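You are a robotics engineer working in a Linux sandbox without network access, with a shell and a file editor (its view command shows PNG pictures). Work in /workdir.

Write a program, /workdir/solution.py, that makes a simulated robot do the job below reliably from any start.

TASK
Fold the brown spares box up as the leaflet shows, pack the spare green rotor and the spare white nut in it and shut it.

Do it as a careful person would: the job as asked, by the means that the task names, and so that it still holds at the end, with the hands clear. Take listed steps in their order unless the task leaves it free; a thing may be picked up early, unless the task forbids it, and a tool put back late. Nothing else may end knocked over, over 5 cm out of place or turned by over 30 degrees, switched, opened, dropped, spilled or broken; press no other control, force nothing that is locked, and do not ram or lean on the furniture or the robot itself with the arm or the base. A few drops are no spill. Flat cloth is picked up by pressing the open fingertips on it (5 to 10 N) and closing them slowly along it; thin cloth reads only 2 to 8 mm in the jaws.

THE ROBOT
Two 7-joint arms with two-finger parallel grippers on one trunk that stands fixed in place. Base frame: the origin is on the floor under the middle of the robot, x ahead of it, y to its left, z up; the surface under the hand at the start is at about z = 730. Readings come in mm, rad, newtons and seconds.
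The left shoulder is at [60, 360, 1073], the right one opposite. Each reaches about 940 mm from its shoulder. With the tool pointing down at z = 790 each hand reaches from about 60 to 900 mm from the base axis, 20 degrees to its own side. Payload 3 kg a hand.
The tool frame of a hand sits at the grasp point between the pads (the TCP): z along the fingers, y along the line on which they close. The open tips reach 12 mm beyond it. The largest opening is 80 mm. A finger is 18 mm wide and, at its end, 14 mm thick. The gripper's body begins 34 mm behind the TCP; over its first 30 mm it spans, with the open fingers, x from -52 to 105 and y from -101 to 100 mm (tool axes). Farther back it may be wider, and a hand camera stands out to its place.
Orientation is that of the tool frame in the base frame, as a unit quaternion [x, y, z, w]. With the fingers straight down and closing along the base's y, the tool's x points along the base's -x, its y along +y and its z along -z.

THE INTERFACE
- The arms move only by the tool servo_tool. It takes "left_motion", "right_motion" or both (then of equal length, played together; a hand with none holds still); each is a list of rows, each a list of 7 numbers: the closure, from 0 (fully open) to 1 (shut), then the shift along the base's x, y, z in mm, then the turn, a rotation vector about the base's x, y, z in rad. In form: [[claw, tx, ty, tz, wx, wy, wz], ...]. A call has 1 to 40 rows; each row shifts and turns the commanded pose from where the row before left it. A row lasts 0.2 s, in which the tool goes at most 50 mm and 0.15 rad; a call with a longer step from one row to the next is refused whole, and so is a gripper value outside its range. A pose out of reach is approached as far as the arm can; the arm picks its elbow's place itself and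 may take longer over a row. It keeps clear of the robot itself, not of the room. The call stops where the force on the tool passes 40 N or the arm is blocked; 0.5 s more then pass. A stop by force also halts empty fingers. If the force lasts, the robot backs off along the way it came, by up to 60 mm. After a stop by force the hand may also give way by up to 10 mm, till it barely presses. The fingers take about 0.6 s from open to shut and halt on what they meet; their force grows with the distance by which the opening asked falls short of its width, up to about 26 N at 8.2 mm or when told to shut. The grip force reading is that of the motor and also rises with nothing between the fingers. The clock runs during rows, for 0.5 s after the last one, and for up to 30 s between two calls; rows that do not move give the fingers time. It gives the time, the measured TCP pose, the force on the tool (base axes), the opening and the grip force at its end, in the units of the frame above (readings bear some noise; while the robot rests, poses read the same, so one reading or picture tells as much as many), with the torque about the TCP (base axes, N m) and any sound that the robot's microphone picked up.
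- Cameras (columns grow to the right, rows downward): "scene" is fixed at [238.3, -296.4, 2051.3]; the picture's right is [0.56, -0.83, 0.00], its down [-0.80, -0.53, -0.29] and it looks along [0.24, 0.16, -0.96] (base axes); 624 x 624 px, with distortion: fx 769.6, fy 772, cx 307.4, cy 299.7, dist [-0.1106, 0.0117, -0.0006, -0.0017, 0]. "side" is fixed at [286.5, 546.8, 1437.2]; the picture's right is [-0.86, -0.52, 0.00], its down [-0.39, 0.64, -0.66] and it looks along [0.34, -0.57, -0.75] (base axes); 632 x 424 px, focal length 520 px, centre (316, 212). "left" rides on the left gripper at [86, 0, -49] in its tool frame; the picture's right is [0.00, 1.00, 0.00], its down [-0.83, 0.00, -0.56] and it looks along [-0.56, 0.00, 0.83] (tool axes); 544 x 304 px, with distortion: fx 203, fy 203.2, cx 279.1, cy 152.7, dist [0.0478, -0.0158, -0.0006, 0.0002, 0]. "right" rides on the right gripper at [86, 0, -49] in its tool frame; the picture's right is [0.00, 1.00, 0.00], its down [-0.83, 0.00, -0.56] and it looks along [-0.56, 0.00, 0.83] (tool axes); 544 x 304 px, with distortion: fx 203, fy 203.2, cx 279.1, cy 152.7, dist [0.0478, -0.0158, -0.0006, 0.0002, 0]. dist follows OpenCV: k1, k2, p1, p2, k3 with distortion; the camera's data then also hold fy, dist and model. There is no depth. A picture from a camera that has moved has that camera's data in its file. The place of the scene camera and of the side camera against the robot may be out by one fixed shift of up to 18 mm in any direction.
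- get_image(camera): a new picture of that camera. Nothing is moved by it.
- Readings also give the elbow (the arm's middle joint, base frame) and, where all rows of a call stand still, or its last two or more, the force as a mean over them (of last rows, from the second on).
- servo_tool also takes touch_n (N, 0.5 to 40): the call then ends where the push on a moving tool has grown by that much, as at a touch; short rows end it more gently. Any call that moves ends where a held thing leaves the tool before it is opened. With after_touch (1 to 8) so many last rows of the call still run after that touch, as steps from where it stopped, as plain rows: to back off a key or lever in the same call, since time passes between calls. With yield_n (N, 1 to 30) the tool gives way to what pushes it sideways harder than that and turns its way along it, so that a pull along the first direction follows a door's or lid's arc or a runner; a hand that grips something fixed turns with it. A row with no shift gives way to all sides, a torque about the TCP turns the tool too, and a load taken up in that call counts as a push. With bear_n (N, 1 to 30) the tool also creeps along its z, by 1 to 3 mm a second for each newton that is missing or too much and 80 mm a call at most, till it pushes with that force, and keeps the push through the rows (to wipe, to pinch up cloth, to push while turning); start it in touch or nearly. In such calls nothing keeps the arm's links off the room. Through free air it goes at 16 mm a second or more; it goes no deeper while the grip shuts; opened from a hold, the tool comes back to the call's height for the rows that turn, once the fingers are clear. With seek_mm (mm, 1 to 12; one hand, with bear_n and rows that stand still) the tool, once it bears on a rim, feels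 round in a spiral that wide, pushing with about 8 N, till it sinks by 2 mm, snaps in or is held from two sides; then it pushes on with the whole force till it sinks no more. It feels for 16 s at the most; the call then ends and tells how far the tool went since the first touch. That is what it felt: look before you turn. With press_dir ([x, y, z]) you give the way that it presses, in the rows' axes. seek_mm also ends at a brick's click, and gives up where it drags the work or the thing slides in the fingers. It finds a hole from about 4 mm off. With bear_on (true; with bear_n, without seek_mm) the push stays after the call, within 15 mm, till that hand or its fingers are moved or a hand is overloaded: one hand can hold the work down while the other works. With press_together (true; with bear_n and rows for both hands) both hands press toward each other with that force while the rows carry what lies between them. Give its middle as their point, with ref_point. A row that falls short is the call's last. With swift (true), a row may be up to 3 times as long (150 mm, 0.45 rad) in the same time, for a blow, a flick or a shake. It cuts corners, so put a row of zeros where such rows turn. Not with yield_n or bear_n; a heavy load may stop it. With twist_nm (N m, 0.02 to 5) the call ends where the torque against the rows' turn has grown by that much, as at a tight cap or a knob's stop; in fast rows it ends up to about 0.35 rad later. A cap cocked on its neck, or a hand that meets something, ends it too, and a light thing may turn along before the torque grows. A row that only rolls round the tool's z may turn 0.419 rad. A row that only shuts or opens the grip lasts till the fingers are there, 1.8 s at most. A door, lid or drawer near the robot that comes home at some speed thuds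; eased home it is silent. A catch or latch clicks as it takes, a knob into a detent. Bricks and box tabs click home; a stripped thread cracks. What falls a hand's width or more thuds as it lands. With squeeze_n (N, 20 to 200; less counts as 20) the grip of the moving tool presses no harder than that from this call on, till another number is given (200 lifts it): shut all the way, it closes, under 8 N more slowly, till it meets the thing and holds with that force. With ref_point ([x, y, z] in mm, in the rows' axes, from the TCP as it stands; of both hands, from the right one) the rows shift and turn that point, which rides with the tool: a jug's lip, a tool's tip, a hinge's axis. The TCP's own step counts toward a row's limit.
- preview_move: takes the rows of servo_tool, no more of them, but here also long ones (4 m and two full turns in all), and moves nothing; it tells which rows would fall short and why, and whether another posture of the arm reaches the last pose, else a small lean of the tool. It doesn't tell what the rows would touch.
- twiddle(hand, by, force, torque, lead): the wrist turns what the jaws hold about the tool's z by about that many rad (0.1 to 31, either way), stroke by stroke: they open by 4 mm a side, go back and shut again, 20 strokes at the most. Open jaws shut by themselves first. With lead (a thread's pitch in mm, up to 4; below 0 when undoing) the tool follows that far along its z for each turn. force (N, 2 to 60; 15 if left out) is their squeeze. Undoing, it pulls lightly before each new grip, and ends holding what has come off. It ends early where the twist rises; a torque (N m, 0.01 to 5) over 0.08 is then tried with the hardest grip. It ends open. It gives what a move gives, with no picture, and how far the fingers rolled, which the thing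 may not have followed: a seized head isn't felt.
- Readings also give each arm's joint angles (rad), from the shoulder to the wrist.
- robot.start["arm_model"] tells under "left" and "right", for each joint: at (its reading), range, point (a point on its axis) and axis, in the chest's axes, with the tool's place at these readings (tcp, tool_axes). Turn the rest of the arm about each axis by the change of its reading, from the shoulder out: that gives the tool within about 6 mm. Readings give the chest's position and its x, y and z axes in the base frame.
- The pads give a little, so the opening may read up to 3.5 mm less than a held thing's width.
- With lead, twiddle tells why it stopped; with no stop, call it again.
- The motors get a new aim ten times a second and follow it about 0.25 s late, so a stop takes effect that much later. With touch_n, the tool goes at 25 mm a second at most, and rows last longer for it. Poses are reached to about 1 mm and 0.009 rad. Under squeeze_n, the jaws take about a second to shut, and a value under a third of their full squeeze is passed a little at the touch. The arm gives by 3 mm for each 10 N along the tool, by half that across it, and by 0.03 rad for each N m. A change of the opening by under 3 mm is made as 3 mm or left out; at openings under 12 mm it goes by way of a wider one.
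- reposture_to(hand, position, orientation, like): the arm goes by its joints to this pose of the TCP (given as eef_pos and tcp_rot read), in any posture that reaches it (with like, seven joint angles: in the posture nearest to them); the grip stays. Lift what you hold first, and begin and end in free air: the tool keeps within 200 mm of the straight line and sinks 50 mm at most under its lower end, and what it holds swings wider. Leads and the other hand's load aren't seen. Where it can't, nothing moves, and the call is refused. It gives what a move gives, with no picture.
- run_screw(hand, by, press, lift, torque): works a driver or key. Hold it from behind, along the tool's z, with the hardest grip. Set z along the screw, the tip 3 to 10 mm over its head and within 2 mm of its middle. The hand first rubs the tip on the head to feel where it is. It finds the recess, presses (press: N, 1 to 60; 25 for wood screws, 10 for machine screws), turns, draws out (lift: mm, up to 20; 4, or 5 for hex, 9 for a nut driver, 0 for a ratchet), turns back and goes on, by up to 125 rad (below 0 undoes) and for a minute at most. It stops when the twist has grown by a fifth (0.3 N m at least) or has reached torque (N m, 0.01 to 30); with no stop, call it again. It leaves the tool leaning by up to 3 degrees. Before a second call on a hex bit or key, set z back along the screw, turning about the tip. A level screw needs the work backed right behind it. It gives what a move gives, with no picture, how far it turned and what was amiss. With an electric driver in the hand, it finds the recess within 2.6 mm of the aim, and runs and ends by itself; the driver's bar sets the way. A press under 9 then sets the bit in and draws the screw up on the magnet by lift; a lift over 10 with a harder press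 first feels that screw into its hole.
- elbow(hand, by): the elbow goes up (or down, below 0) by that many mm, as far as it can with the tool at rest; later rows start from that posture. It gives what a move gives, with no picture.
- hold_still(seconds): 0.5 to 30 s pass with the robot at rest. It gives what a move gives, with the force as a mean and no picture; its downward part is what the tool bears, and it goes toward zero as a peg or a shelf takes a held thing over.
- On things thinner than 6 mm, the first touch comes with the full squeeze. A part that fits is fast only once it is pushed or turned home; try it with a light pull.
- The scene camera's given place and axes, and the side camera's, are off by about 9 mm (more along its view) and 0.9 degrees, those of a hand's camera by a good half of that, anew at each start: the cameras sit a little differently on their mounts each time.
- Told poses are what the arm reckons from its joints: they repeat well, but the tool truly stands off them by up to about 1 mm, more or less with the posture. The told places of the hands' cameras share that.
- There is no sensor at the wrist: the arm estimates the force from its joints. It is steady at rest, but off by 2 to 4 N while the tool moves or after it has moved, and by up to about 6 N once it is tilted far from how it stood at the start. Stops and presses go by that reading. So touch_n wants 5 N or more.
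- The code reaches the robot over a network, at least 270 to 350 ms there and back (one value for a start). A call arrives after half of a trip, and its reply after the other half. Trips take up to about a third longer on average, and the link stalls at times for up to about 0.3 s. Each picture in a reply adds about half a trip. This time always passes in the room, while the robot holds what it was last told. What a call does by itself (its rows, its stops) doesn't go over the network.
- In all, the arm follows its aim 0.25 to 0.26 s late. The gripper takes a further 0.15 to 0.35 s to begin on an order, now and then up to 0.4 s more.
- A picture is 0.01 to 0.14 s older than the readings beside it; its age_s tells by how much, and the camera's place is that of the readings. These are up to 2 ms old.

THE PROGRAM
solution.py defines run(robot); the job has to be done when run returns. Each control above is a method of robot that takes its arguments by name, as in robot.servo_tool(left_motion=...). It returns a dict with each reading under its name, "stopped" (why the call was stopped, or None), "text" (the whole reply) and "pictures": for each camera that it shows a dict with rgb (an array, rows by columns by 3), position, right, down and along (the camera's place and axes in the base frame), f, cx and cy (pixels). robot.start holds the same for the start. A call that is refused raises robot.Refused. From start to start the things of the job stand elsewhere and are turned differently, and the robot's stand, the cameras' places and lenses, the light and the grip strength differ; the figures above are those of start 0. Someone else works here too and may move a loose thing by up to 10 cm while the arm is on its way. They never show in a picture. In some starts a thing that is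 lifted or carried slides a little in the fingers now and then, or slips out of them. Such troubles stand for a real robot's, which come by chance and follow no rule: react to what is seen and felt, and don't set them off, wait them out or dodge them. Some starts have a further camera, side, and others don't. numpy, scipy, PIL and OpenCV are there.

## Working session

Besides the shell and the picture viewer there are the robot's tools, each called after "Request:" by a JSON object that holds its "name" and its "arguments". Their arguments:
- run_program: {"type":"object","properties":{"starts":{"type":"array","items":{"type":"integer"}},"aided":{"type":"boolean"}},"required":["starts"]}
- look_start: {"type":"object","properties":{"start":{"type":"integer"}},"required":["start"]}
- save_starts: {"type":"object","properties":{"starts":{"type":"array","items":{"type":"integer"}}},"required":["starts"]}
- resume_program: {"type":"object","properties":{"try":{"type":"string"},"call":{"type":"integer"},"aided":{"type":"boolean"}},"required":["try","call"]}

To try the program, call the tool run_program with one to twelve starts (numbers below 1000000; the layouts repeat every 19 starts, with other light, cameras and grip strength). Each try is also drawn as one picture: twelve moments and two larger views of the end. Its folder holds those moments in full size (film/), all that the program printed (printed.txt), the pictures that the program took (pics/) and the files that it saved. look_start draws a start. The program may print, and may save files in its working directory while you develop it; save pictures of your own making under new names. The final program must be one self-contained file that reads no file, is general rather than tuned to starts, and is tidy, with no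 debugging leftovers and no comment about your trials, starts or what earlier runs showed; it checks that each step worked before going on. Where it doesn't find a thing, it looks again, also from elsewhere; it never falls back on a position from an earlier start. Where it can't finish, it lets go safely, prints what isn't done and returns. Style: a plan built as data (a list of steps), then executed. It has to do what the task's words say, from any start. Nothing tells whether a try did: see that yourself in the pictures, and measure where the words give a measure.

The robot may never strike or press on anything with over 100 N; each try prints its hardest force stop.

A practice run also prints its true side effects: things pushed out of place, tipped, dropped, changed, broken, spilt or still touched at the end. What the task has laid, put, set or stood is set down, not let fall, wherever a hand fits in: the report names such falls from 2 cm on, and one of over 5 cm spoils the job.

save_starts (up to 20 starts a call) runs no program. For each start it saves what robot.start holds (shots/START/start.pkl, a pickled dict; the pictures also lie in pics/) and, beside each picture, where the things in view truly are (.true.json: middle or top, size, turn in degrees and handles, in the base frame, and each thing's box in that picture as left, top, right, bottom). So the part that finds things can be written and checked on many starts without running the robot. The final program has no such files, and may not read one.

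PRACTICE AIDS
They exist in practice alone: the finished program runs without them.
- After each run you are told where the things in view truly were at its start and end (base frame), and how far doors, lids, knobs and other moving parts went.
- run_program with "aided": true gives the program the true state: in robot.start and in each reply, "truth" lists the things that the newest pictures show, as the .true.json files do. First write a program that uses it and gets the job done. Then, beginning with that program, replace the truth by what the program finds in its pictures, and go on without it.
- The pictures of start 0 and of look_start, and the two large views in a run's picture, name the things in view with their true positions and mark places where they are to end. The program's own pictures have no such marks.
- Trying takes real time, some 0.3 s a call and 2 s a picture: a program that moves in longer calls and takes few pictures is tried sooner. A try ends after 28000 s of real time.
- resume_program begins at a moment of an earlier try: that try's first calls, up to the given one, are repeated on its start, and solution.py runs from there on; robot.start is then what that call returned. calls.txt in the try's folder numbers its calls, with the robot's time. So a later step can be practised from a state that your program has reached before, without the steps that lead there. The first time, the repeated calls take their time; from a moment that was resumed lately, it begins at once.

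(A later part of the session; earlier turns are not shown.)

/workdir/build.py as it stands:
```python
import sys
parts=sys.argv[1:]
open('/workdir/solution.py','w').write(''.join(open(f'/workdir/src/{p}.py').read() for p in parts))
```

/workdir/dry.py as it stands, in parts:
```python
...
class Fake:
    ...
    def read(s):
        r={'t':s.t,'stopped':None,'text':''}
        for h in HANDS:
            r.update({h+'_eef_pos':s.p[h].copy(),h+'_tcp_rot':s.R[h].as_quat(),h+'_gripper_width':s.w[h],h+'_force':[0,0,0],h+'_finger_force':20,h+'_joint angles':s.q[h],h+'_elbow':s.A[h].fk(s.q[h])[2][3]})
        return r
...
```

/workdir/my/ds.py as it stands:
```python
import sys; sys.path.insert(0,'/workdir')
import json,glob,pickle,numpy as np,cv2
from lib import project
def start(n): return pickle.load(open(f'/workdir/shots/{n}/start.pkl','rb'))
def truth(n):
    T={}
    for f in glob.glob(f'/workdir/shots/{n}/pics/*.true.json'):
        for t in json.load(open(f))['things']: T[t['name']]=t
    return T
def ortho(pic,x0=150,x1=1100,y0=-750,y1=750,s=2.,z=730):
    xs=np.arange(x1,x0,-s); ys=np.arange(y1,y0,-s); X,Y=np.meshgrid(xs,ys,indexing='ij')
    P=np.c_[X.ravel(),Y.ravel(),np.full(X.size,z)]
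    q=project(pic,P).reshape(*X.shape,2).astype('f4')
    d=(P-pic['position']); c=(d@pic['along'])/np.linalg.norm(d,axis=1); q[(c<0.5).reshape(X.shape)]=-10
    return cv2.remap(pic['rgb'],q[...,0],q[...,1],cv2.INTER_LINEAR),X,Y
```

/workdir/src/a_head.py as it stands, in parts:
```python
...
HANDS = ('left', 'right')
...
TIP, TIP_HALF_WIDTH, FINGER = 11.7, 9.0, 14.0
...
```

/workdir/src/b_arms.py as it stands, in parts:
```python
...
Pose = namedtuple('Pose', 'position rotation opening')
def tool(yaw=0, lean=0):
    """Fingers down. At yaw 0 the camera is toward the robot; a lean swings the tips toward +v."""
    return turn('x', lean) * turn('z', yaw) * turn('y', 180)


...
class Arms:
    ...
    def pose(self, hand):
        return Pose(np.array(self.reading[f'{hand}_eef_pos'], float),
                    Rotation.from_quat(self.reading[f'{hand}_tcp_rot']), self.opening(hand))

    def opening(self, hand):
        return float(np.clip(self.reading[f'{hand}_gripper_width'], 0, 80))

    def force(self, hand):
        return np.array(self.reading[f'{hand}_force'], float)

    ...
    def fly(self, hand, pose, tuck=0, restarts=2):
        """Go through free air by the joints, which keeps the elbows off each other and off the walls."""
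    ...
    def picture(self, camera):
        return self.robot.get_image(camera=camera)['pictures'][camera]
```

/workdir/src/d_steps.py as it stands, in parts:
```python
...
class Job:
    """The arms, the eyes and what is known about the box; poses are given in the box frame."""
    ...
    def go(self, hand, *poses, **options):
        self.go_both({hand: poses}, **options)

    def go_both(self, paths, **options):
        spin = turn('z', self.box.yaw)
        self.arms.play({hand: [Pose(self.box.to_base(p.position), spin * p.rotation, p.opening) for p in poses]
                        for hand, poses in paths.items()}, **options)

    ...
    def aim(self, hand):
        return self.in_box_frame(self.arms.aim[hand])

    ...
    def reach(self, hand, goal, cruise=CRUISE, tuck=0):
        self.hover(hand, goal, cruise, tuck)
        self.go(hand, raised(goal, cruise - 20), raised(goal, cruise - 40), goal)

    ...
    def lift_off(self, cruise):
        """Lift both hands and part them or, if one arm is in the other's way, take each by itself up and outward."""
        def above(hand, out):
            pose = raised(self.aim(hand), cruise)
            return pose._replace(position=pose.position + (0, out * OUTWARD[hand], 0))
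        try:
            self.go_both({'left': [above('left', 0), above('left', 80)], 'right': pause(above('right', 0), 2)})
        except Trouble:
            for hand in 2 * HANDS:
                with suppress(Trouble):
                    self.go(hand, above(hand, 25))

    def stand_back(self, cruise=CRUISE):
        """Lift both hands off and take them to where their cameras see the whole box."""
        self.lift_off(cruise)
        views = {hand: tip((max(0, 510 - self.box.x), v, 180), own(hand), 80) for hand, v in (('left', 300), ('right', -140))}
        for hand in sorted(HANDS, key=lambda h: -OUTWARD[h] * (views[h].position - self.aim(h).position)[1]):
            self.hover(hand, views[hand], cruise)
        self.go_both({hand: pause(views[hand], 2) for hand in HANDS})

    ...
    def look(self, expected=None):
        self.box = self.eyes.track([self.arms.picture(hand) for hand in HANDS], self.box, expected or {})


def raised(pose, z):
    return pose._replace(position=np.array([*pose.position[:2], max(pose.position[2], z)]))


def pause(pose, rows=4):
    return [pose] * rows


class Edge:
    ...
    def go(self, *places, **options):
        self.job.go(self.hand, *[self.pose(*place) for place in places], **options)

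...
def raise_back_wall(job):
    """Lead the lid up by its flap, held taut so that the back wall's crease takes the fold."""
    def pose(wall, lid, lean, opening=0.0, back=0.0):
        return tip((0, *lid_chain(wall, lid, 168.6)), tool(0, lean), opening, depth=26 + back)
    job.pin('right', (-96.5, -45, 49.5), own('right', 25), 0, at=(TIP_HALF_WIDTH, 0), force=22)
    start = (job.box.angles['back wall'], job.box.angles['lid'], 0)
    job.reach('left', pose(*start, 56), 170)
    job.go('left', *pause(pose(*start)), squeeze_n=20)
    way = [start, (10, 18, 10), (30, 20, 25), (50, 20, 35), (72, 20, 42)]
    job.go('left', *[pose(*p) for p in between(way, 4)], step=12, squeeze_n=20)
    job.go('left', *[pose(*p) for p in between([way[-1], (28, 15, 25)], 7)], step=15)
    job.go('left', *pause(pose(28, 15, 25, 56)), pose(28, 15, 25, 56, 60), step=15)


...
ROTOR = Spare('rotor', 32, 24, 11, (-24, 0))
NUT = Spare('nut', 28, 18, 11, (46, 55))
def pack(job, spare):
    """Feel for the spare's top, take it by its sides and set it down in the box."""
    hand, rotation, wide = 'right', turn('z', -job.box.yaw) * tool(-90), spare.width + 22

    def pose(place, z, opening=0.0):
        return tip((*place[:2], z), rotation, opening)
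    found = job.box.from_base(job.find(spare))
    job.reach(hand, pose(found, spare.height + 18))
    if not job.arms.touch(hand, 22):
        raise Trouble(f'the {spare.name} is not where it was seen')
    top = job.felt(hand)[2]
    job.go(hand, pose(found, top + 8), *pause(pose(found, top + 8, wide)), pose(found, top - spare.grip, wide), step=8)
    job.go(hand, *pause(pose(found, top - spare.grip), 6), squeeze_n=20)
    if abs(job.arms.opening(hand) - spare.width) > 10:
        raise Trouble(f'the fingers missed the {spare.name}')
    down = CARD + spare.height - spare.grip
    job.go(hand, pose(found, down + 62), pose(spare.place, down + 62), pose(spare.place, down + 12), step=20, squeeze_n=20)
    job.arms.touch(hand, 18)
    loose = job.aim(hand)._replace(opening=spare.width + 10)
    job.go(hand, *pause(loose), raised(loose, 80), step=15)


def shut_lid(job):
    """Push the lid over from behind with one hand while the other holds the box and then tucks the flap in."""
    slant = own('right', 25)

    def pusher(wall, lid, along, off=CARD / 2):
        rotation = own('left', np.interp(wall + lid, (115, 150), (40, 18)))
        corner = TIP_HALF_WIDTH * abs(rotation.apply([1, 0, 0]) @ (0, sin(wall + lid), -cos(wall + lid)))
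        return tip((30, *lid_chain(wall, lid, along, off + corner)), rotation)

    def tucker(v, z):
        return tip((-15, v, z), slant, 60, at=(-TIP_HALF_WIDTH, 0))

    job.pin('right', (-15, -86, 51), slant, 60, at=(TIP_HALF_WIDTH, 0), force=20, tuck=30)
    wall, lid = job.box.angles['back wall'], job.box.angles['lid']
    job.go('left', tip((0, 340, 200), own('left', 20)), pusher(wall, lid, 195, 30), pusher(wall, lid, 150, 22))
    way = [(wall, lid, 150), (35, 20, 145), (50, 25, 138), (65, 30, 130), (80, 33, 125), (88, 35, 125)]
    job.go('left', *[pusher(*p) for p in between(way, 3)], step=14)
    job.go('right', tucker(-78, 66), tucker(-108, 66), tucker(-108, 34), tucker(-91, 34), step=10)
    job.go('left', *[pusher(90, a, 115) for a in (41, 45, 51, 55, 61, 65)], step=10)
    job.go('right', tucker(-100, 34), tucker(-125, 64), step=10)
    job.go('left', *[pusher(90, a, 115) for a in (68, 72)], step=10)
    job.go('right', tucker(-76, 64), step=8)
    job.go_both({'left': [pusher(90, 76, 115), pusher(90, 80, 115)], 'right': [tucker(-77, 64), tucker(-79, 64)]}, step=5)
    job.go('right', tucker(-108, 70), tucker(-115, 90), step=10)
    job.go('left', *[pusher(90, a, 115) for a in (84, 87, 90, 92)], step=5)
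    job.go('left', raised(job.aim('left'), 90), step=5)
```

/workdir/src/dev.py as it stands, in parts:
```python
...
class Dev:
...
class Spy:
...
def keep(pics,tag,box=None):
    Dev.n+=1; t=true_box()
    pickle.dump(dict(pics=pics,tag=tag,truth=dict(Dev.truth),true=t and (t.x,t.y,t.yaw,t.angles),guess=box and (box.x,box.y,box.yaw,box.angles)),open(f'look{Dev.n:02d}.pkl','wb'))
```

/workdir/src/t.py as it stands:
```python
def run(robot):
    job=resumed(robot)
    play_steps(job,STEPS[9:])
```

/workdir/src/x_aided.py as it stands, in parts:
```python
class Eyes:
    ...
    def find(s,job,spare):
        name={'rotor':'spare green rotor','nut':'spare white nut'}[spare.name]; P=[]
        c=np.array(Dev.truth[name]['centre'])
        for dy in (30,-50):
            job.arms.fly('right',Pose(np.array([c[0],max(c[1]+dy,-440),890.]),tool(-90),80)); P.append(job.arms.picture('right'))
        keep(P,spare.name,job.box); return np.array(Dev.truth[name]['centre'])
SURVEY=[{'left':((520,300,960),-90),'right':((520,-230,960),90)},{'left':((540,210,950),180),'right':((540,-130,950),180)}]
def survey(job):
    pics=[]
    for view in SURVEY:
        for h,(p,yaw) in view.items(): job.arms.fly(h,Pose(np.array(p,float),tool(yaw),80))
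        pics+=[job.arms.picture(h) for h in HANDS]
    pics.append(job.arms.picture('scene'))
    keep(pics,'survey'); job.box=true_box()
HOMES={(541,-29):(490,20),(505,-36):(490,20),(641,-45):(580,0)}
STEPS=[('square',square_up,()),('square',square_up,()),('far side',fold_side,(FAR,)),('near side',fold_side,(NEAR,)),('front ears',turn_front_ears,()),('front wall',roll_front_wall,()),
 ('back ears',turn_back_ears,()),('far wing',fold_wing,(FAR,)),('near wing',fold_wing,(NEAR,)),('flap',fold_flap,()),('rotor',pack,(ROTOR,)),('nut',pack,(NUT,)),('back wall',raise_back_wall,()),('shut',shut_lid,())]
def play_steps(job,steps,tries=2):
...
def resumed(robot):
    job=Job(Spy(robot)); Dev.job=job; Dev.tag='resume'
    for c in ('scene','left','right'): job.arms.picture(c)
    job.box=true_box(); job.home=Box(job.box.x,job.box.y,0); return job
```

```bash
cd /workdir && C=150 my/L | grep -v "engage.*|$\|pack.*|$\| pin "
```

```text
/workdir/runs/076_start0
== flap
[410] reach  R 0,175,25 e 0,0,0 F -1,-1,-2 w69.9 | FW=89 WT=88 IW=92 RS=89 RF=90 RB=89 RW=91 LS=89 LF=90 LB=89 LW=91
[428] pry  L 0,335,48 e 0,2,1 F -3,5,5 | FL=61
[429] pry  L 0,367,48 e 0,0,0 F -2,-1,-1 | FL=28
[433] sweep  L 0,362,16 e 0,0,0 F -1,0,0 |
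[437] sweep  L 1,288,34 e 1,0,2 F -3,0,2 | FL=143
[440] sweep  L 0,329,80 e 0,0,0 F 0,0,-2 | FL=74
  -> FW=89 WT=88 IW=92 FL=74 RS=89 RF=90 RB=89 RW=91 LS=89 LF=90 LB=89 LW=91 at 495,16 y-5.1 clicks 0
== rotor
[470] touch  R 104,-405,40 e 0,0,9 F 0,-1,-2 stopped in row 10 (right hand): the force on the tool changed by as much as was asked; the commanded pose
[485] touch  R -23,0,28 e 1,0,6 F -1,0,-2 w29.3 stopped in row 8 (right hand): the force on the tool changed by as much as was asked; the commanded po
  -> FW=89 WT=88 IW=92 FL=74 RS=89 RF=90 RB=89 RW=91 LS=89 LF=90 LB=89 LW=91 at 495,16 y-5.1 clicks 0
== nut
[509] touch  R 83,-311,34 e 0,0,8 F 0,-1,-3 stopped in row 9 (right hand): the force on the tool changed by as much as was asked; the commanded pose n
[524] touch  R 47,57,22 e 1,2,6 F -2,-1,-2 w26.6 stopped in row 9 (right hand): the force on the tool changed by as much as was asked; the commanded p
  -> FW=89 WT=88 IW=92 FL=74 RS=89 RF=90 RB=89 RW=91 LS=89 LF=90 LB=89 LW=91 at 495,16 y-5.1 clicks 0
== back wall
TROUBLE the card is not where the hand was to hold it
[544] lift_off  L 15,379,192 e 0,-1,0 F -1,-3,-1 R -100,-47,126 e 0,-1,1 F -1,1,-6 w2.3 | BW=-2 box=-5,-2 y0 t3
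[551] stand_back  L 15,299,192 e 0,-1,0 F -1,-2,0 R 15,-140,192 e 0,0,0 F -1,-1,-3 heard: thud | BW=-0 LID=2 RB=85 LB=84 box=113,-141 y1
  -> FW=89 WT=88 IW=92 FL=73 RS=89 RF=90 RB=85 RW=91 LS=89 LF=90 LB=84 LW=91 at 595,-135 y-4.5 clicks 0
== back wall
[556] reach  R -97,-41,72 e 0,0,0 F -2,0,-2 w45.0 | LID=0
TROUBLE stopped in row 5 (left hand): the force on the tool passed its limit at 40 N (th
[566] lift_off  L -1,385,126 e 0,-1,1 F -1,-4,0 w56.0 R -98,-44,125 e 0,0,0 F 0,-1,-4 w2.1 | BW=-4 LID=-3 box=-6,-4 y0 t7
[573] stand_back  L 0,300,192 e 0,0,0 F -2,-2,1 R 0,-140,192 e 0,0,0 F -1,0,-4 | BW=0 LID=0 box=102,-148 y1 t3
  -> FW=89 WT=88 IW=92 FL=73 RS=89 RF=90 RB=84 RW=91 LS=89 LF=90 LB=84 LW=91 at 685,-290 y-3.5 clicks 0
```

```bash
cd /workdir && python3 - <<'E'
s=open('src/d_steps.py').read()
s=s.replace("        self.go(hand, raised(goal, cruise - 20), raised(goal, cruise - 40), goal)","        self.go(hand, raised(goal, cruise), raised(goal, goal.position[2] + 15), goal)")
s=s.replace('''        try:
            self.go_both({'left': [above''','''        for hand in HANDS:
            if self.arms.holds(hand):
                with suppress(Trouble):
                    self.go(hand, self.aim(hand)._replace(opening=self.arms.opening(hand) + 14))
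        try:
            self.go_both({'left': [above''')
s=s.replace("0, at=(TIP_HALF_WIDTH, 0), force=22)\n    start","0, at=(TIP_HALF_WIDTH, FINGER / 2), force=20)\n    start")
s=s.replace("*pause(pose(found, top + 8, wide))","pose(found, top + 8, wide)").replace("*pause(pose(found, top - spare.grip), 6)","*pause(pose(found, top - spare.grip), 3)").replace("*pause(loose)","loose")
open('src/d_steps.py','w').write(s)
s=open('src/b_arms.py').read()
s=s.replace('''    def force(self, hand):''','''    def holds(self, hand):
        return self.opening(hand) > self.aim[hand].opening + 1.5

    def force(self, hand):''')
open('src/b_arms.py','w').write(s)
open('src/t.py','w').write('''def run(robot):
    job=resumed(robot)
    play_steps(job,STEPS[12:],1)
''')
E
python3 build.py a_head b_arms d_steps dev x_aided t; grep -n "stand_back" runs/076_start0/log.txt | sed -n 3,3p | cut -c1-40; awk '$2>533 && $2<539' runs/076_start0/calls.txt
```

```text
54:[535] stand_back  L 15,300,192 e 0,0,
275 533.6 s reposture_to
276 535.4 s servo_tool
277 535.8 s get_image
278 536.2 s get_image
279 538.4 s reposture_to
```

Request:
{"name": "resume_program", "arguments": {"try": "076_start0", "call": 278, "aided": true}}

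```text
start 0: the program ran to its end; ended at 621 s after 38 calls; force stops 0; side effects: none; picture: runs/077_start0/film.png
truly, at the start (base frame, mm): brown spares box middle [541.0, -29.0, 731.0], turned -7.0 degrees; spare green rotor middle [562.0, -396.0, 746.0], turned -139.0 degrees; brown spares box inside top [541.0, -27.0, 733.0], turned -7.0 degrees; spare white nut middle [550.0, -301.0, 743.0], turned -169.0 degrees; brown spares box right side middle [661.0, -43.0, 731.0], turned to 0.0 degrees (shut 90.0, open 0.0); brown spares box right back ear middle [674.0, 69.0, 731.0], turned to 0.0 degrees (shut 90.0, open 0.0); brown spares box back wall middle [554.0, 83.0, 731.0], turned to -0.0 degrees (shut 90.0, open 0.0); brown spares box right front ear middle [647.0, -157.0, 731.0], turned to -0.0 degrees (shut 90.0, open 0.0); brown spares box front wall middle [528.0, -142.0, 731.0], turned to -0.0 degrees (shut 90.0, open 0.0); brown spares box wall top middle [525.0, -169.0, 731.0], turned to -0.0 degrees (shut 90.0, open 0.0); brown spares box left side middle [421.0, -15.0, 731.0], turned to 0.0 degrees (shut 90.0, open 0.0); brown spares box right lid wing middle [677.0, 181.0, 731.0], turned to 0.0 degrees (shut 90.0, open 0.0); spares box leaflet middle [903.0, -4.0, 863.0], turned -87.0 degrees; brown spares box lid middle [567.0, 191.0, 731.0], turned to 0.0 degrees (shut 90.0, open 0.0); brown spares box inner wall middle [521.0, -196.0, 731.0], turned to 0.0 degrees (shut 90.0, open 0.0); brown spares box left back ear middle [435.0, 97.0, 731.0], turned to 0.0 degrees (shut 90.0, open 0.0)
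truly, at the end (base frame, mm): spare green rotor middle [468.0, 18.0, 745.0], turned -142.0 degrees; brown spares box inside top [496.0, 16.0, 733.0], turned -8.0 degrees; spare white nut middle [550.0, 67.0, 742.0], turned -171.0 degrees; brown spares box wall top middle [484.0, -71.0, 780.0], turned to 87.5 degrees (shut 90.0, open 0.0); brown spares box front wall middle [484.0, -74.0, 756.0], turned to 89.4 degrees (shut 90.0, open 0.0); brown spares box inner wall middle [485.0, -67.0, 756.0], turned to 91.6 degrees (shut 90.0, open 0.0); brown spares box lid middle [497.0, 20.0, 777.0], turned to 92.6 degrees (shut 90.0, open 0.0); brown spares box right lid wing middle [587.0, 6.0, 758.0], turned to 90.9 degrees (shut 90.0, open 0.0); brown spares box right side middle [592.0, 2.0, 756.0], turned to 89.4 degrees (shut 90.0, open 0.0); brown spares box left lid wing middle [405.0, 30.0, 758.0], turned to 90.9 degrees (shut 90.0, open 0.0); brown spares box left side middle [400.0, 27.0, 756.0], turned to 89.4 degrees (shut 90.0, open 0.0); brown spares box back wall middle [508.0, 103.0, 756.0], turned to 89.0 degrees (shut 90.0, open 0.0); grey tray middle [562.0, -362.0, 735.0], turned -169.0 degrees; spares box leaflet middle [903.0, -4.0, 863.0], turned -87.0 degrees
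truly, parts that move: brown spares box right side turns from 90 (shut) to 0 (open) degrees: 0 at the start, 0 to 89.4 on the way, 89.4 at the end; brown spares box right back ear turns from 90 (shut) to 0 (open) degrees: 0 at the start, 0 to 90 on the way, 89.5 at the end; brown spares box back wall turns from 90 (shut) to 0 (open) degrees: -0 at the start, -0 to 90.5 on the way, 89 at the end; brown spares box right front ear turns from 90 (shut) to 0 (open) degrees: -0 at the start, -0 to 89.6 on the way, 89.6 at the end; brown spares box front wall turns from 90 (shut) to 0 (open) degrees: -0 at the start, -0 to 89.4 on the way, 89.4 at the end; brown spares box wall top turns from 90 (shut) to 0 (open) degrees: -0 at the start, -0 to 87.5 on the way, 87.5 at the end; brown spares box left side turns from 90 (shut) to 0 (open) degrees: 0 at the start, 0 to 89.4 on the way, 89.4 at the end; brown spares box right lid wing turns from 90 (shut) to 0 (open) degrees: 0 at the start, 0 to 90.9 on the way, 90.9 at the end
```

```bash
cd /workdir && C=170 my/L | grep -v "engage.*|$\|pack.*|$"
```

```text
/workdir/runs/077_start0
== back wall
[544] reach  R -89,-42,72 e 0,0,0 F 1,0,-4 | FW=89 WT=88 IW=92 FL=74 RS=89 RF=90 RW=91 LS=89 LF=90 LB=89 LW=91
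[545] pin  R -90,-43,62 e 0,1,6 F -1,0,12 |
[554] raise_back_wall  L 0,304,28 e 0,-1,0 F -2,-2,0 w2.9 | FL=89
[561] raise_back_wall  L -1,80,235 e -1,-1,0 F 0,1,3 w2.9 | BW=79 LID=11 FL=42
[565] raise_back_wall  L 0,243,163 e 0,0,0 F -1,1,0 w2.9 | BW=38 LID=2 FL=75
[568] raise_back_wall  L 0,218,216 e 0,0,-1 F -2,-1,0 w56.0 | BW=26 LID=-1
  -> FW=89 WT=88 IW=92 BW=26 FL=74 RS=89 RF=90 RW=91 LS=89 LF=90 LB=89 LW=91 at 495,15 y-5.1 clicks 0
== shut
[583] pin  R -16,-84,65 e 1,1,8 F -5,-2,18 w59.7 |
[586] shut_lid  L 29,288,69 e -1,0,0 F -3,-1,-1 w16.9 |
[593] shut_lid  L 29,33,167 e -1,0,1 F -1,0,2 | BW=90 LID=31
[596] shut_lid  R -15,-104,41 e 0,0,0 F 0,-2,-3 w59.9 | box=-1,0 y-1 t1
[598] shut_lid  L 33,-5,119 e 3,6,8 F 0,15,19 (r F -4,-15,-11) | LID=61 FL=55 RB=90 box=3,3 y-3 R:cube-FL-5
[600] shut_lid  (l F 0,0,2) R -15,-138,71 e 0,0,0 F 0,0,-4 w59.9 | LID=64 FL=49 box=0,0 y-3
[602] shut_lid  L 30,-16,98 e 0,0,1 F 0,0,3 | LID=71 box=0,-1 y-3
[604] shut_lid  (l F -3,5,15) R -16,-91,67 e -1,-2,-4 F 0,-6,-14 w60.0 | LID=68 FL=92 box=0,-2 y-3
[606] shut_lid  L 30,-20,86 e 0,1,2 F -1,0,6 R -16,-92,70 e -1,0,-1 F 0,-3,-7 w60.0 | LID=78 FL=105 box=1,-2 y-3
[608] shut_lid  (l F 0,-2,2) R -15,-128,96 e 0,0,0 F -1,2,-5 w59.9 | BW=89 LID=80 FL=94 box=1,0 y-2
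[610] shut_lid  L 29,-23,62 e -1,-1,1 F -2,-1,2 | LID=92 FL=88 box=1,0 y-2
[612] shut_lid  L 29,-22,90 e -1,0,0 F -1,-1,1 | box=1,0 y-2
[614] lift_off  L 30,57,126 e 0,-1,1 F -1,0,1 R -15,-127,125 e 0,1,0 F 0,-1,-4 w59.9 | box=1,0 y-2
[620] stand_back  L 15,299,192 e 0,-1,0 F 0,-1,1 R 15,-140,192 e 0,0,0 F -1,1,-3 | box=1,0 y-2
  -> FW=89 WT=88 IW=92 BW=89 LID=93 FL=88 RS=89 RF=90 RB=90 RW=91 LS=89 LF=90 LB=90 LW=91 at 496,15 y-7.6 clicks 0
```

```bash
cd /workdir && python3 - <<'E'
s=open('src/d_steps.py').read()
a=s.index("    job.go('right', tucker(-78, 66)"); b=s.index("    job.go('right', tucker(-108, 70)")
s=s[:a]+'''    job.go('right', tucker(-78, 68), tucker(-130, 76), step=10)
    job.go('left', *[pusher(90, a, 115) for a in (41, 45, 51, 55, 61, 65, 68, 72)], step=10)
    job.go('right', tucker(-74, 74), step=8)
    job.go_both({'left': [pusher(90, 76, 115), pusher(90, 80, 115)], 'right': [tucker(-74, 65), tucker(-77, 62)]}, step=5)
'''+s[b:]
open('src/d_steps.py','w').write(s)
import sys; sys.path.insert(0,'my')
from ds import *
print(truth(4)['spares box leaflet'])
E
grep -A6 "FL press" runs/055_start0/log.txt | cut -c1-140; cat my/tab.py | head -30
```

```text
{'name': 'spares box leaflet', 'centre': [798.0, -57.0, 863.0], 'size': [420.0, 193.0, 265.0], 'yaw': -90.0, 'tilt': 0, 'foot_top_z': [730.0, 995.0], 'box': [-5, 121, 285, 311]}
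[315] FL press zc3.0 e-0.4  L -2,351,13 e -2,3,1 F -3,12,0 |  box=1,-2,2 y-2 
  edge -3.9
[318] arc  L -1,326,47 e -1,-1,1 F -2,-1,0 |  box=1,-4,2 y-2 
[320] off  L -1,359,25 e -1,-2,1 F -1,-1,1 |  box=1,-4,2 y-2 
[323] 100  L -1,305,45 e -1,-1,1 F -1,-1,0 |  box=1,-4,2 y-2 
[325] 145  L -1,283,31 e -1,-2,1 F -1,-1,0 |  box=1,-4,2 y-2 
[328] free  L -2,326,91 e -2,-2,1 F 0,0,-2 |  box=1,-4,2 y-2 
import json,glob,pickle,numpy as np
for i in range(19):
    T={}
    for f in glob.glob(f'shots/{i}/pics/*.true.json'):
        d=json.load(open(f))
        if i==0 and 'scene' in f: print([k for k in d], {k:v for k,v in d.items() if k!='things'})
        for t in d['things']: T[t['name']]=t
    s=pickle.load(open(f'shots/{i}/start.pkl','rb'))
    b=T['brown spares box']
    print(i,b['centre'],b['size'],b['yaw'],'| rotor',T.get('spare green rotor',{}).get('centre'),T.get('spare green rotor',{}).get('size'),T.get('spare green rotor',{}).get('yaw'),'nut',T.get('spare white nut',{}).get('centre'),T.get('spare white nut',{}).get('size'),'leaf',T.get('spares box leaflet',{}).get('centre'),T.get('spares box leaflet',{}).get('yaw'), list(s['pictures']), s['left_eef_pos'], s['right_eef_pos'], s['chest position'])
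    if i in (7,6):
        a=np.radians(b['yaw']);R=np.array([[np.cos(a),np.sin(a),0],[-np.sin(a),np.cos(a),0],[0,0,1]])
        for n,t in T.items():
            if 'pivot' in t:
                f=lambda p:np.round(R@(np.array(p)-b['centre']),1)
                print('   ',n,f(t['centre']),'piv',f(t['pivot']),'ax',np.round(R@np.array(t['axis']),2),[f(h) for h in t.get('handles',[])],t['now'],t['shut_open'])
            else: print('   ',t)
```

View /workdir/shots/4/pics/000_scene.png

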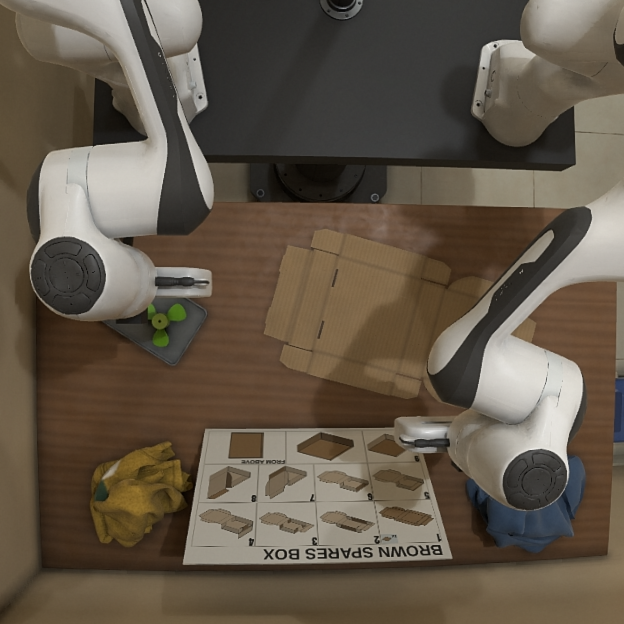

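```bash
cd /workdir && python3 - <<'E'
import sys; sys.path.insert(0,'my')
from ds import *
for n in range(19):
    s=start(n); print(n,np.round(s['left_eef_pos']),np.round(s['right_eef_pos']),s['chest position'],end=' ; ' if n%2==0 else '\n')
s=open('src/x_aided.py').read()
a=s.index("SURVEY=["); b=s.index("def survey")
s=s[:a]+"SURVEY=[{'left':((420,230,980),0),'right':((420,-130,980),0)},{'left':((520,320,970),-90),'right':((520,-200,970),90)}]\n"+s[b:]
s=s.replace("    pics.append(job.arms.picture('scene'))\n","")
a=s.index("        for dy in (30,-50):"); b=s.index("        keep(P,spare.name")
s=s[:a]+'''        for p in ([510,-230,990.],[c[0],c[1],870.])[spare.name=='nut':]:
            job.arms.fly('right',Pose(np.array(p),tool(-90),80)); P.append(job.arms.picture('right'))
'''+s[b:]
open('src/x_aided.py','w').write(s)
open('src/t.py','w').write('''def run(robot):
    job=Job(Spy(robot)); Dev.job=job; survey(job); Dev.tag='flat'
    job.stand_back(); job.look(); job.find(ROTOR); job.find(NUT)
''')
E
python3 build.py a_head b_arms d_steps dev x_aided t; python3 dry.py 490,20 survey -v -f
```

```text
0 [617. -11. 982.] [ 445. -470. 1051.] [-0.1, -0.0, 1073.0] ; 1 [ 664.   33. 1029.] [ 454. -405.  969.] [-0.0, 0.1, 1072.8]
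2 [ 479.   73. 1004.] [ 458. -270.  980.] [-0.1, 0.1, 1073.0] ; 3 [ 686.  129. 1016.] [ 468. -296. 1049.] [-0.0, 0.1, 1073.1]
4 [ 633.  146. 1003.] [ 427. -309. 1045.] [-0.0, 0.1, 1073.0] ; 5 [ 543.   40. 1050.] [ 518. -423. 1004.] [0.1, -0.1, 1073.0]
6 [ 618.  225. 1015.] [ 585. -284.  990.] [-0.0, 0.0, 1073.1] ; 7 [ 483.   49. 1007.] [ 555. -378. 1053.] [0.0, 0.2, 1073.1]
8 [ 577.  142. 1028.] [ 525. -308. 1021.] [0.0, 0.2, 1073.0] ; 9 [645.  26. 979.] [ 445. -337. 1040.] [0.1, 0.2, 1073.2]
10 [484. -36. 978.] [ 333. -450. 1007.] [-0.2, -0.1, 1073.2] ; 11 [ 573.   96. 1063.] [ 495. -259. 1028.] [0.1, 0.0, 1073.2]
12 [ 539.   14. 1034.] [ 422. -405. 1018.] [0.0, 0.1, 1072.9] ; 13 [ 632.   20. 1020.] [ 448. -500.  988.] [-0.1, -0.0, 1073.1]
14 [ 479.   74. 1011.] [ 472. -389. 1023.] [-0.1, 0.1, 1073.0] ; 15 [650. 120. 966.] [ 395. -396. 1048.] [0.0, -0.0, 1073.0]
16 [482.  49. 989.] [ 508. -392. 1058.] [-0.1, -0.0, 1073.2] ; 17 [481.  66. 974.] [ 455. -369. 1002.] [-0.1, -0.1, 1073.0]
18 [483.  48. 994.] [ 413. -435. 1071.] [0.0, 0.0, 1072.9] ; --- box 490.0 20.0
    flyl<dry         [420. 230. 980.] [-105.   36.  124.  153.  -37.   54.   47.] [  87.  520. 1356.]
    flyr<dry         [ 420. -130.  980.] [ 34.  -4.  -2. 141.  -0.  46.  33.] [ 112. -327. 1394.]
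    flyl<dry         [520. 320. 970.] [-95.  31. 101. 140. -39.  54. -57.] [ 127.  516. 1352.]
    flyr<dry         [ 520. -200.  970.] [ 73.  -4. -54. 138.  -4.  45. -68.] [ 132. -353. 1392.]
    flyl<stand_back  [510. 320. 922.] [-89.  30.  92. 143. -43.  47. -54.] [ 146.  515. 1348.]
    flyr<stand_back  [ 510. -120.  922.] [-40.  19.  68. 134. -26.  42. -43.] [ 208. -386. 1363.]
survey        8s  reach 40 (flyr<dry) sink 84 (flyl<dry)
total 17
```

```bash
cd /workdir && ls && wc -l src/*.py && cat src/a_head.py
```

```text
__pycache__
build.py
card.py
dry.py
kin.py
lib.py
my
pics
prim.py
runs
shots
solution.py
src
start0
  117 src/a_head.py
  162 src/b_arms.py
  336 src/d_steps.py
   66 src/dev.py
    3 src/t.py
   33 src/x_aided.py
  717 total
"""Fold the brown spares box, pack the rotor and the nut in it and shut it.

One hand pins the card while the other lifts a panel and bends it well past its place, so that it springs back
to about where it belongs. After every step both hand cameras look at the box, and a hinged model of the blank
is fitted to its outline: that gives the pose for the next step and tells whether the last one worked.

Box frame (mm): origin on the table under the middle of the base, u away from the robot, v toward the lid, z up.
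Angles are in degrees; a panel that lies flat with its parent is at 0.
"""
import re
from collections import namedtuple
from contextlib import suppress

import cv2
import numpy as np
from scipy.optimize import least_squares
from scipy.spatial.transform import Rotation

HANDS = ('left', 'right')
OUTWARD = {'left': 1, 'right': -1}
FAR, NEAR = 1, -1
END = {FAR: 'far', NEAR: 'near'}
TABLE_Z = 730.0
TIP, TIP_HALF_WIDTH, FINGER = 11.7, 9.0, 14.0
CARD = 3.0


class Trouble(Exception):
    """A step can't go on as planned."""


def sin(degrees):
    return np.sin(np.radians(degrees))


def cos(degrees):
    return np.cos(np.radians(degrees))


def turn(axis, degrees):
    return Rotation.from_euler(axis, degrees, degrees=True)


def between(corners, parts):
    """The corners of a path with each leg cut into so many parts, without the first corner."""
    return [point for a, b in zip(corners, corners[1:]) for point in np.linspace(a, b, parts + 1)[1:]]


# ---------------------------------------------------------------------------------------------- the blank

Panel = namedtuple('Panel', 'parent hinge outward outline')


def blank_panels():
    """The die cut, parents before their children."""
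    def strip(half, start, end):
        return [(-half, start), (half, start), (half, end), (-half, end)]

    panels = {
        'base': Panel(None, (0, 0), (1, 0), strip(96.5, -89, 89)),
        'front wall': Panel('base', (0, -89), (0, -1), strip(97.5, -89, -137)),
        'wall top': Panel('front wall', (0, -137), (0, -1), strip(96, -137, -144)),
        'inner wall': Panel('wall top', (0, -144), (0, -1), strip(94, -144, -191)),
        'back wall': Panel('base', (0, 89), (0, 1), strip(97, 89, 137)),
        'lid': Panel('back wall', (0, 137), (0, 1), strip(92, 137, 305.6)),
        'flap': Panel('lid', (0, 305.6), (0, 1), [(-88, 305.6), (88, 305.6), (76, 346), (-76, 346)]),
    }
    for s, end in END.items():
        for name, parent, hinge, outward, outline in (
                ('side', 'base', (96.5, 0), (s, 0), [(96.5, -86), (145, -86), (145, 86), (96.5, 86)]),
                ('front ear', f'{end} side', (120, -86), (0, -1),
                 [(99.5, -86), (99.5, -146.5), (132, -146.5), (143, -127), (143, -86)]),
                ('back ear', f'{end} side', (120, 86), (0, 1), [(99.5, 86), (143, 86), (143, 141.5), (99.5, 141.5)]),
                ('wing', 'lid', (92, 220), (s, 0),
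                 [(92, 143), (108, 151), (124, 168), (133, 188), (133, 283), (92, 298)])):
            panels[f'{end} {name}'] = Panel(parent, (s * hinge[0], hinge[1]), outward, [(s * u, v) for u, v in outline])
    return panels


PANELS = blank_panels()
HINGES = [name for name in PANELS if name != 'base']


class Box:
    """Where the box stands and how far each panel is folded."""

    def __init__(self, x, y, yaw, angles=None):
        self.x, self.y, self.yaw = x, y, yaw
        self.angles = {**dict.fromkeys(HINGES, 0.0), **(angles or {})}

    @property
    def origin(self):
        return np.array([self.x, self.y, TABLE_Z])

    def to_base(self, points):
        return self.origin + turn('z', self.yaw).apply(points)

    def from_base(self, points):
        return turn('z', -self.yaw).apply(np.asarray(points) - self.origin)


def front_chain(wall, top, inner, along):
    """(v, z) on the outer face of the inner wall, so far along it, for these three folds."""
    point, heading = np.array([-89, CARD / 2]), 0
    for fold, length in ((wall, 48), (top, 7), (inner, along)):
        heading += fold
        point = point + length * np.array([-cos(heading), sin(heading)])
    return point - CARD / 2 * np.array([sin(heading), cos(heading)])


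def lid_chain(wall, lid, along, off=0.0):
    """(v, z) so far along the lid and so far off its middle plane to the outside."""
    heading = wall + lid
    return np.array([89 + 48 * cos(wall) + along * cos(heading) + off * sin(heading),
                     CARD / 2 + 48 * sin(wall) + along * sin(heading) - off * cos(heading)])
```

```bash
cd /workdir && cat src/b_arms.py
```

```text
# ----------------------------------------------------------------------------------------------- the arms

Pose = namedtuple('Pose', 'position rotation opening')


def tool(yaw=0, lean=0):
    """Fingers down. At yaw 0 the camera is toward the robot; a lean swings the tips toward +v."""
    return turn('x', lean) * turn('z', yaw) * turn('y', 180)


def own(hand, lean=0):
    """Jaws along u, with the camera, and the lean if any, to the hand's own side."""
    return tool(-90 * OUTWARD[hand], -OUTWARD[hand] * lean)


def tip(point, rotation, opening=0.0, at=(0, 0), depth=TIP):
    """The pose that puts a place on the finger tips (x and y in the tool frame) at this point."""
    return Pose(np.array(point, float) - rotation.apply([*at, depth]), rotation, opening)


def nose(rotation, heading, opening=0.0):
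    """The place on the finger tips that comes first along a level heading."""
    x, y, _ = rotation.inv().apply([*heading, 0])
    return (np.sign(x) * TIP_HALF_WIDTH, 0) if abs(x) > abs(y) else (0, np.sign(y) * (FINGER + opening / 2))


def posture(start, hand, pose, elbow_out):
    """Joint angles that reach a pose with the elbow swung outward, but no farther from the middle than given."""
    model = {key: np.array(value, float) for key, value in start['arm_model'][hand].items()
             if key in ('at', 'range', 'point', 'axis', 'tcp', 'tool_axes')}
    easy = np.radians(EASY_JOINTS[hand])
    axes = model['axis'] / np.linalg.norm(model['axis'], axis=1, keepdims=True)

    def misfit(joints):
        spin, shift = np.eye(3), np.array(start['chest position'], float)
        for index, joint in enumerate(Rotation.from_rotvec(axes * (joints - model['at'])[:, None]).as_matrix()):
            point = model['point'][index]
            shift, spin = shift + spin @ (point - joint @ point), spin @ joint
            if index == 3:
                rise = -OUTWARD[hand] * (spin @ axes[3])[2]
                excess = max(0, OUTWARD[hand] * (shift + spin @ point)[1] - elbow_out)
        twist = pose.rotation.inv() * Rotation.from_matrix(spin @ model['tool_axes'].T)
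        return [*(shift + spin @ model['tcp'] - pose.position), *(300 * twist.as_rotvec()),
                30 * (rise - sin(SPLAY)), excess, *(3 * (joints - easy)[[0, 2]])]
    low, high = model['range'].T.copy()
    low[1] = easy[1] - 0.5
    return least_squares(misfit, easy, bounds=(low + 0.05, high - 0.05)).x


EASY_JOINTS = {'left': (-60, 30, 70, 140, -45, 35, -50), 'right': (10, 22, 15, 132, -8, 32, -60)}
SPLAY = 30
ELBOW_OUT = {'left': 520, 'right': 385}


class Arms:
    """Plays paths of poses in the base frame and keeps the newest readings."""

    def __init__(self, robot):
        self.robot = robot
        self.reading = robot.start
        self.aim = {hand: self.pose(hand) for hand in HANDS}
        self.clicks = 0

    def pose(self, hand):
        return Pose(np.array(self.reading[f'{hand}_eef_pos'], float),
                    Rotation.from_quat(self.reading[f'{hand}_tcp_rot']), self.opening(hand))

    def opening(self, hand):
        return float(np.clip(self.reading[f'{hand}_gripper_width'], 0, 80))

    def holds(self, hand):
        return self.opening(hand) > self.aim[hand].opening + 1.5

    def force(self, hand):
        return np.array(self.reading[f'{hand}_force'], float)

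    def play(self, paths, step=45.0, swing=0.13, restarts=2, **options):
        """Move along the paths (of equal length) in rows of at most so many mm and rad."""
        stations = self.stations(paths, step, swing)
        while stations:
            batch = stations[:40]
            rows = {f'{hand}_motion': self.rows(self.aim[hand], [s[hand] for s in batch]) for hand in paths}
            self.take(self.robot.servo_tool(**rows, **options))
            stopped = self.reading['stopped']
            if stopped:
                row = re.search(r'row (\d+)', stopped)
                reached = min(int(row.group(1)), len(batch)) - 1 if row else len(batch) - 1
                self.aim.update(batch[reached])
                self.recover(paths, restarts, 'squeeze_n' not in options if 'left the tool' in stopped else step <= 12)
                rest = {hand: [station[hand] for station in stations[reached:]] for hand in paths}
                return self.play(rest, step, swing, restarts - 1, **options)
            self.aim.update(batch[-1])
            if 'out of reach' in self.reading['text']:
                self.settle(paths)
                raise Trouble('a pose is out of reach')
            stations = stations[40:]

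    def touch(self, hand, depth):
        """Sink slowly by at most so many mm; tells whether the hand met something."""
        self.take(self.robot.servo_tool(**{f'{hand}_motion': [[1 - self.aim[hand].opening / 80, 0, 0, -2, 0, 0, 0]]
                                           * round(depth / 2)}, touch_n=6))
        self.settle(HANDS)
        return bool(self.reading['stopped'])

    def settle(self, hands):
        for hand in hands:
            self.aim[hand] = self.pose(hand)._replace(opening=self.aim[hand].opening)

    def recover(self, moving, restarts, harmless=False):
        """A stop eases both hands: press the holding one down again if the move is worth another try."""
        stopped = self.reading['stopped']
        held = {hand: [self.aim[hand]] for hand in HANDS if hand not in moving}
        self.settle(HANDS)
        if not restarts or not (harmless or any(f'({hand} hand)' in stopped for hand in held)):
            raise Trouble(stopped)
        if held:
            self.play(held, step=4, restarts=0)

    def stations(self, paths, step, swing):
        """Cut the paths into rows; each station holds the poses at the end of one row."""
        stations, last = [], {hand: self.aim[hand] for hand in paths}
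        for poses in zip(*paths.values()):
            goal = dict(zip(paths, poses))
            legs = {hand: self.leg(last[hand], goal[hand]) for hand in paths}
            parts = max(max(np.linalg.norm(shift) / step, np.linalg.norm(spin) / swing) for shift, spin in legs.values())
            parts = max(1, int(np.ceil(parts - 1e-6)))
            for share in np.arange(1, parts + 1) / parts:
                stations.append({hand: Pose(last[hand].position + share * shift,
                                            Rotation.from_rotvec(share * spin) * last[hand].rotation, goal[hand].opening)
                                 for hand, (shift, spin) in legs.items()})
            last = goal
        return stations

    @staticmethod
    def leg(start, goal):
        return goal.position - start.position, (goal.rotation * start.rotation.inv()).as_rotvec()

    def rows(self, start, poses):
        return [[float(1 - goal.opening / 80), *map(float, np.concatenate(self.leg(last, goal)))]
                for last, goal in zip([start] + poses, poses)]

    def take(self, reading):
        self.reading = reading
        self.clicks += ''.join(re.findall(r'heard:.*', reading['text'])).count('click')

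    def fly(self, hand, pose, tuck=0, restarts=2):
        """Go through free air by the joints, which keeps the elbows off each other and off the walls."""
        joints = posture(self.robot.start, hand, pose, ELBOW_OUT[hand] - tuck)
        try:
            self.take(self.robot.reposture_to(hand=hand, position=pose.position.tolist(),
                                              orientation=pose.rotation.as_quat().tolist(), like=joints.tolist()))
        except self.robot.Refused as refusal:
            raise Trouble(f'the {hand} arm has no way there: {refusal}') from refusal
        if self.reading['stopped']:
            self.recover([hand], restarts)
            return self.fly(hand, pose, tuck, restarts - 1)
        self.aim[hand] = pose._replace(opening=self.aim[hand].opening)

    def picture(self, camera):
        return self.robot.get_image(camera=camera)['pictures'][camera]
```

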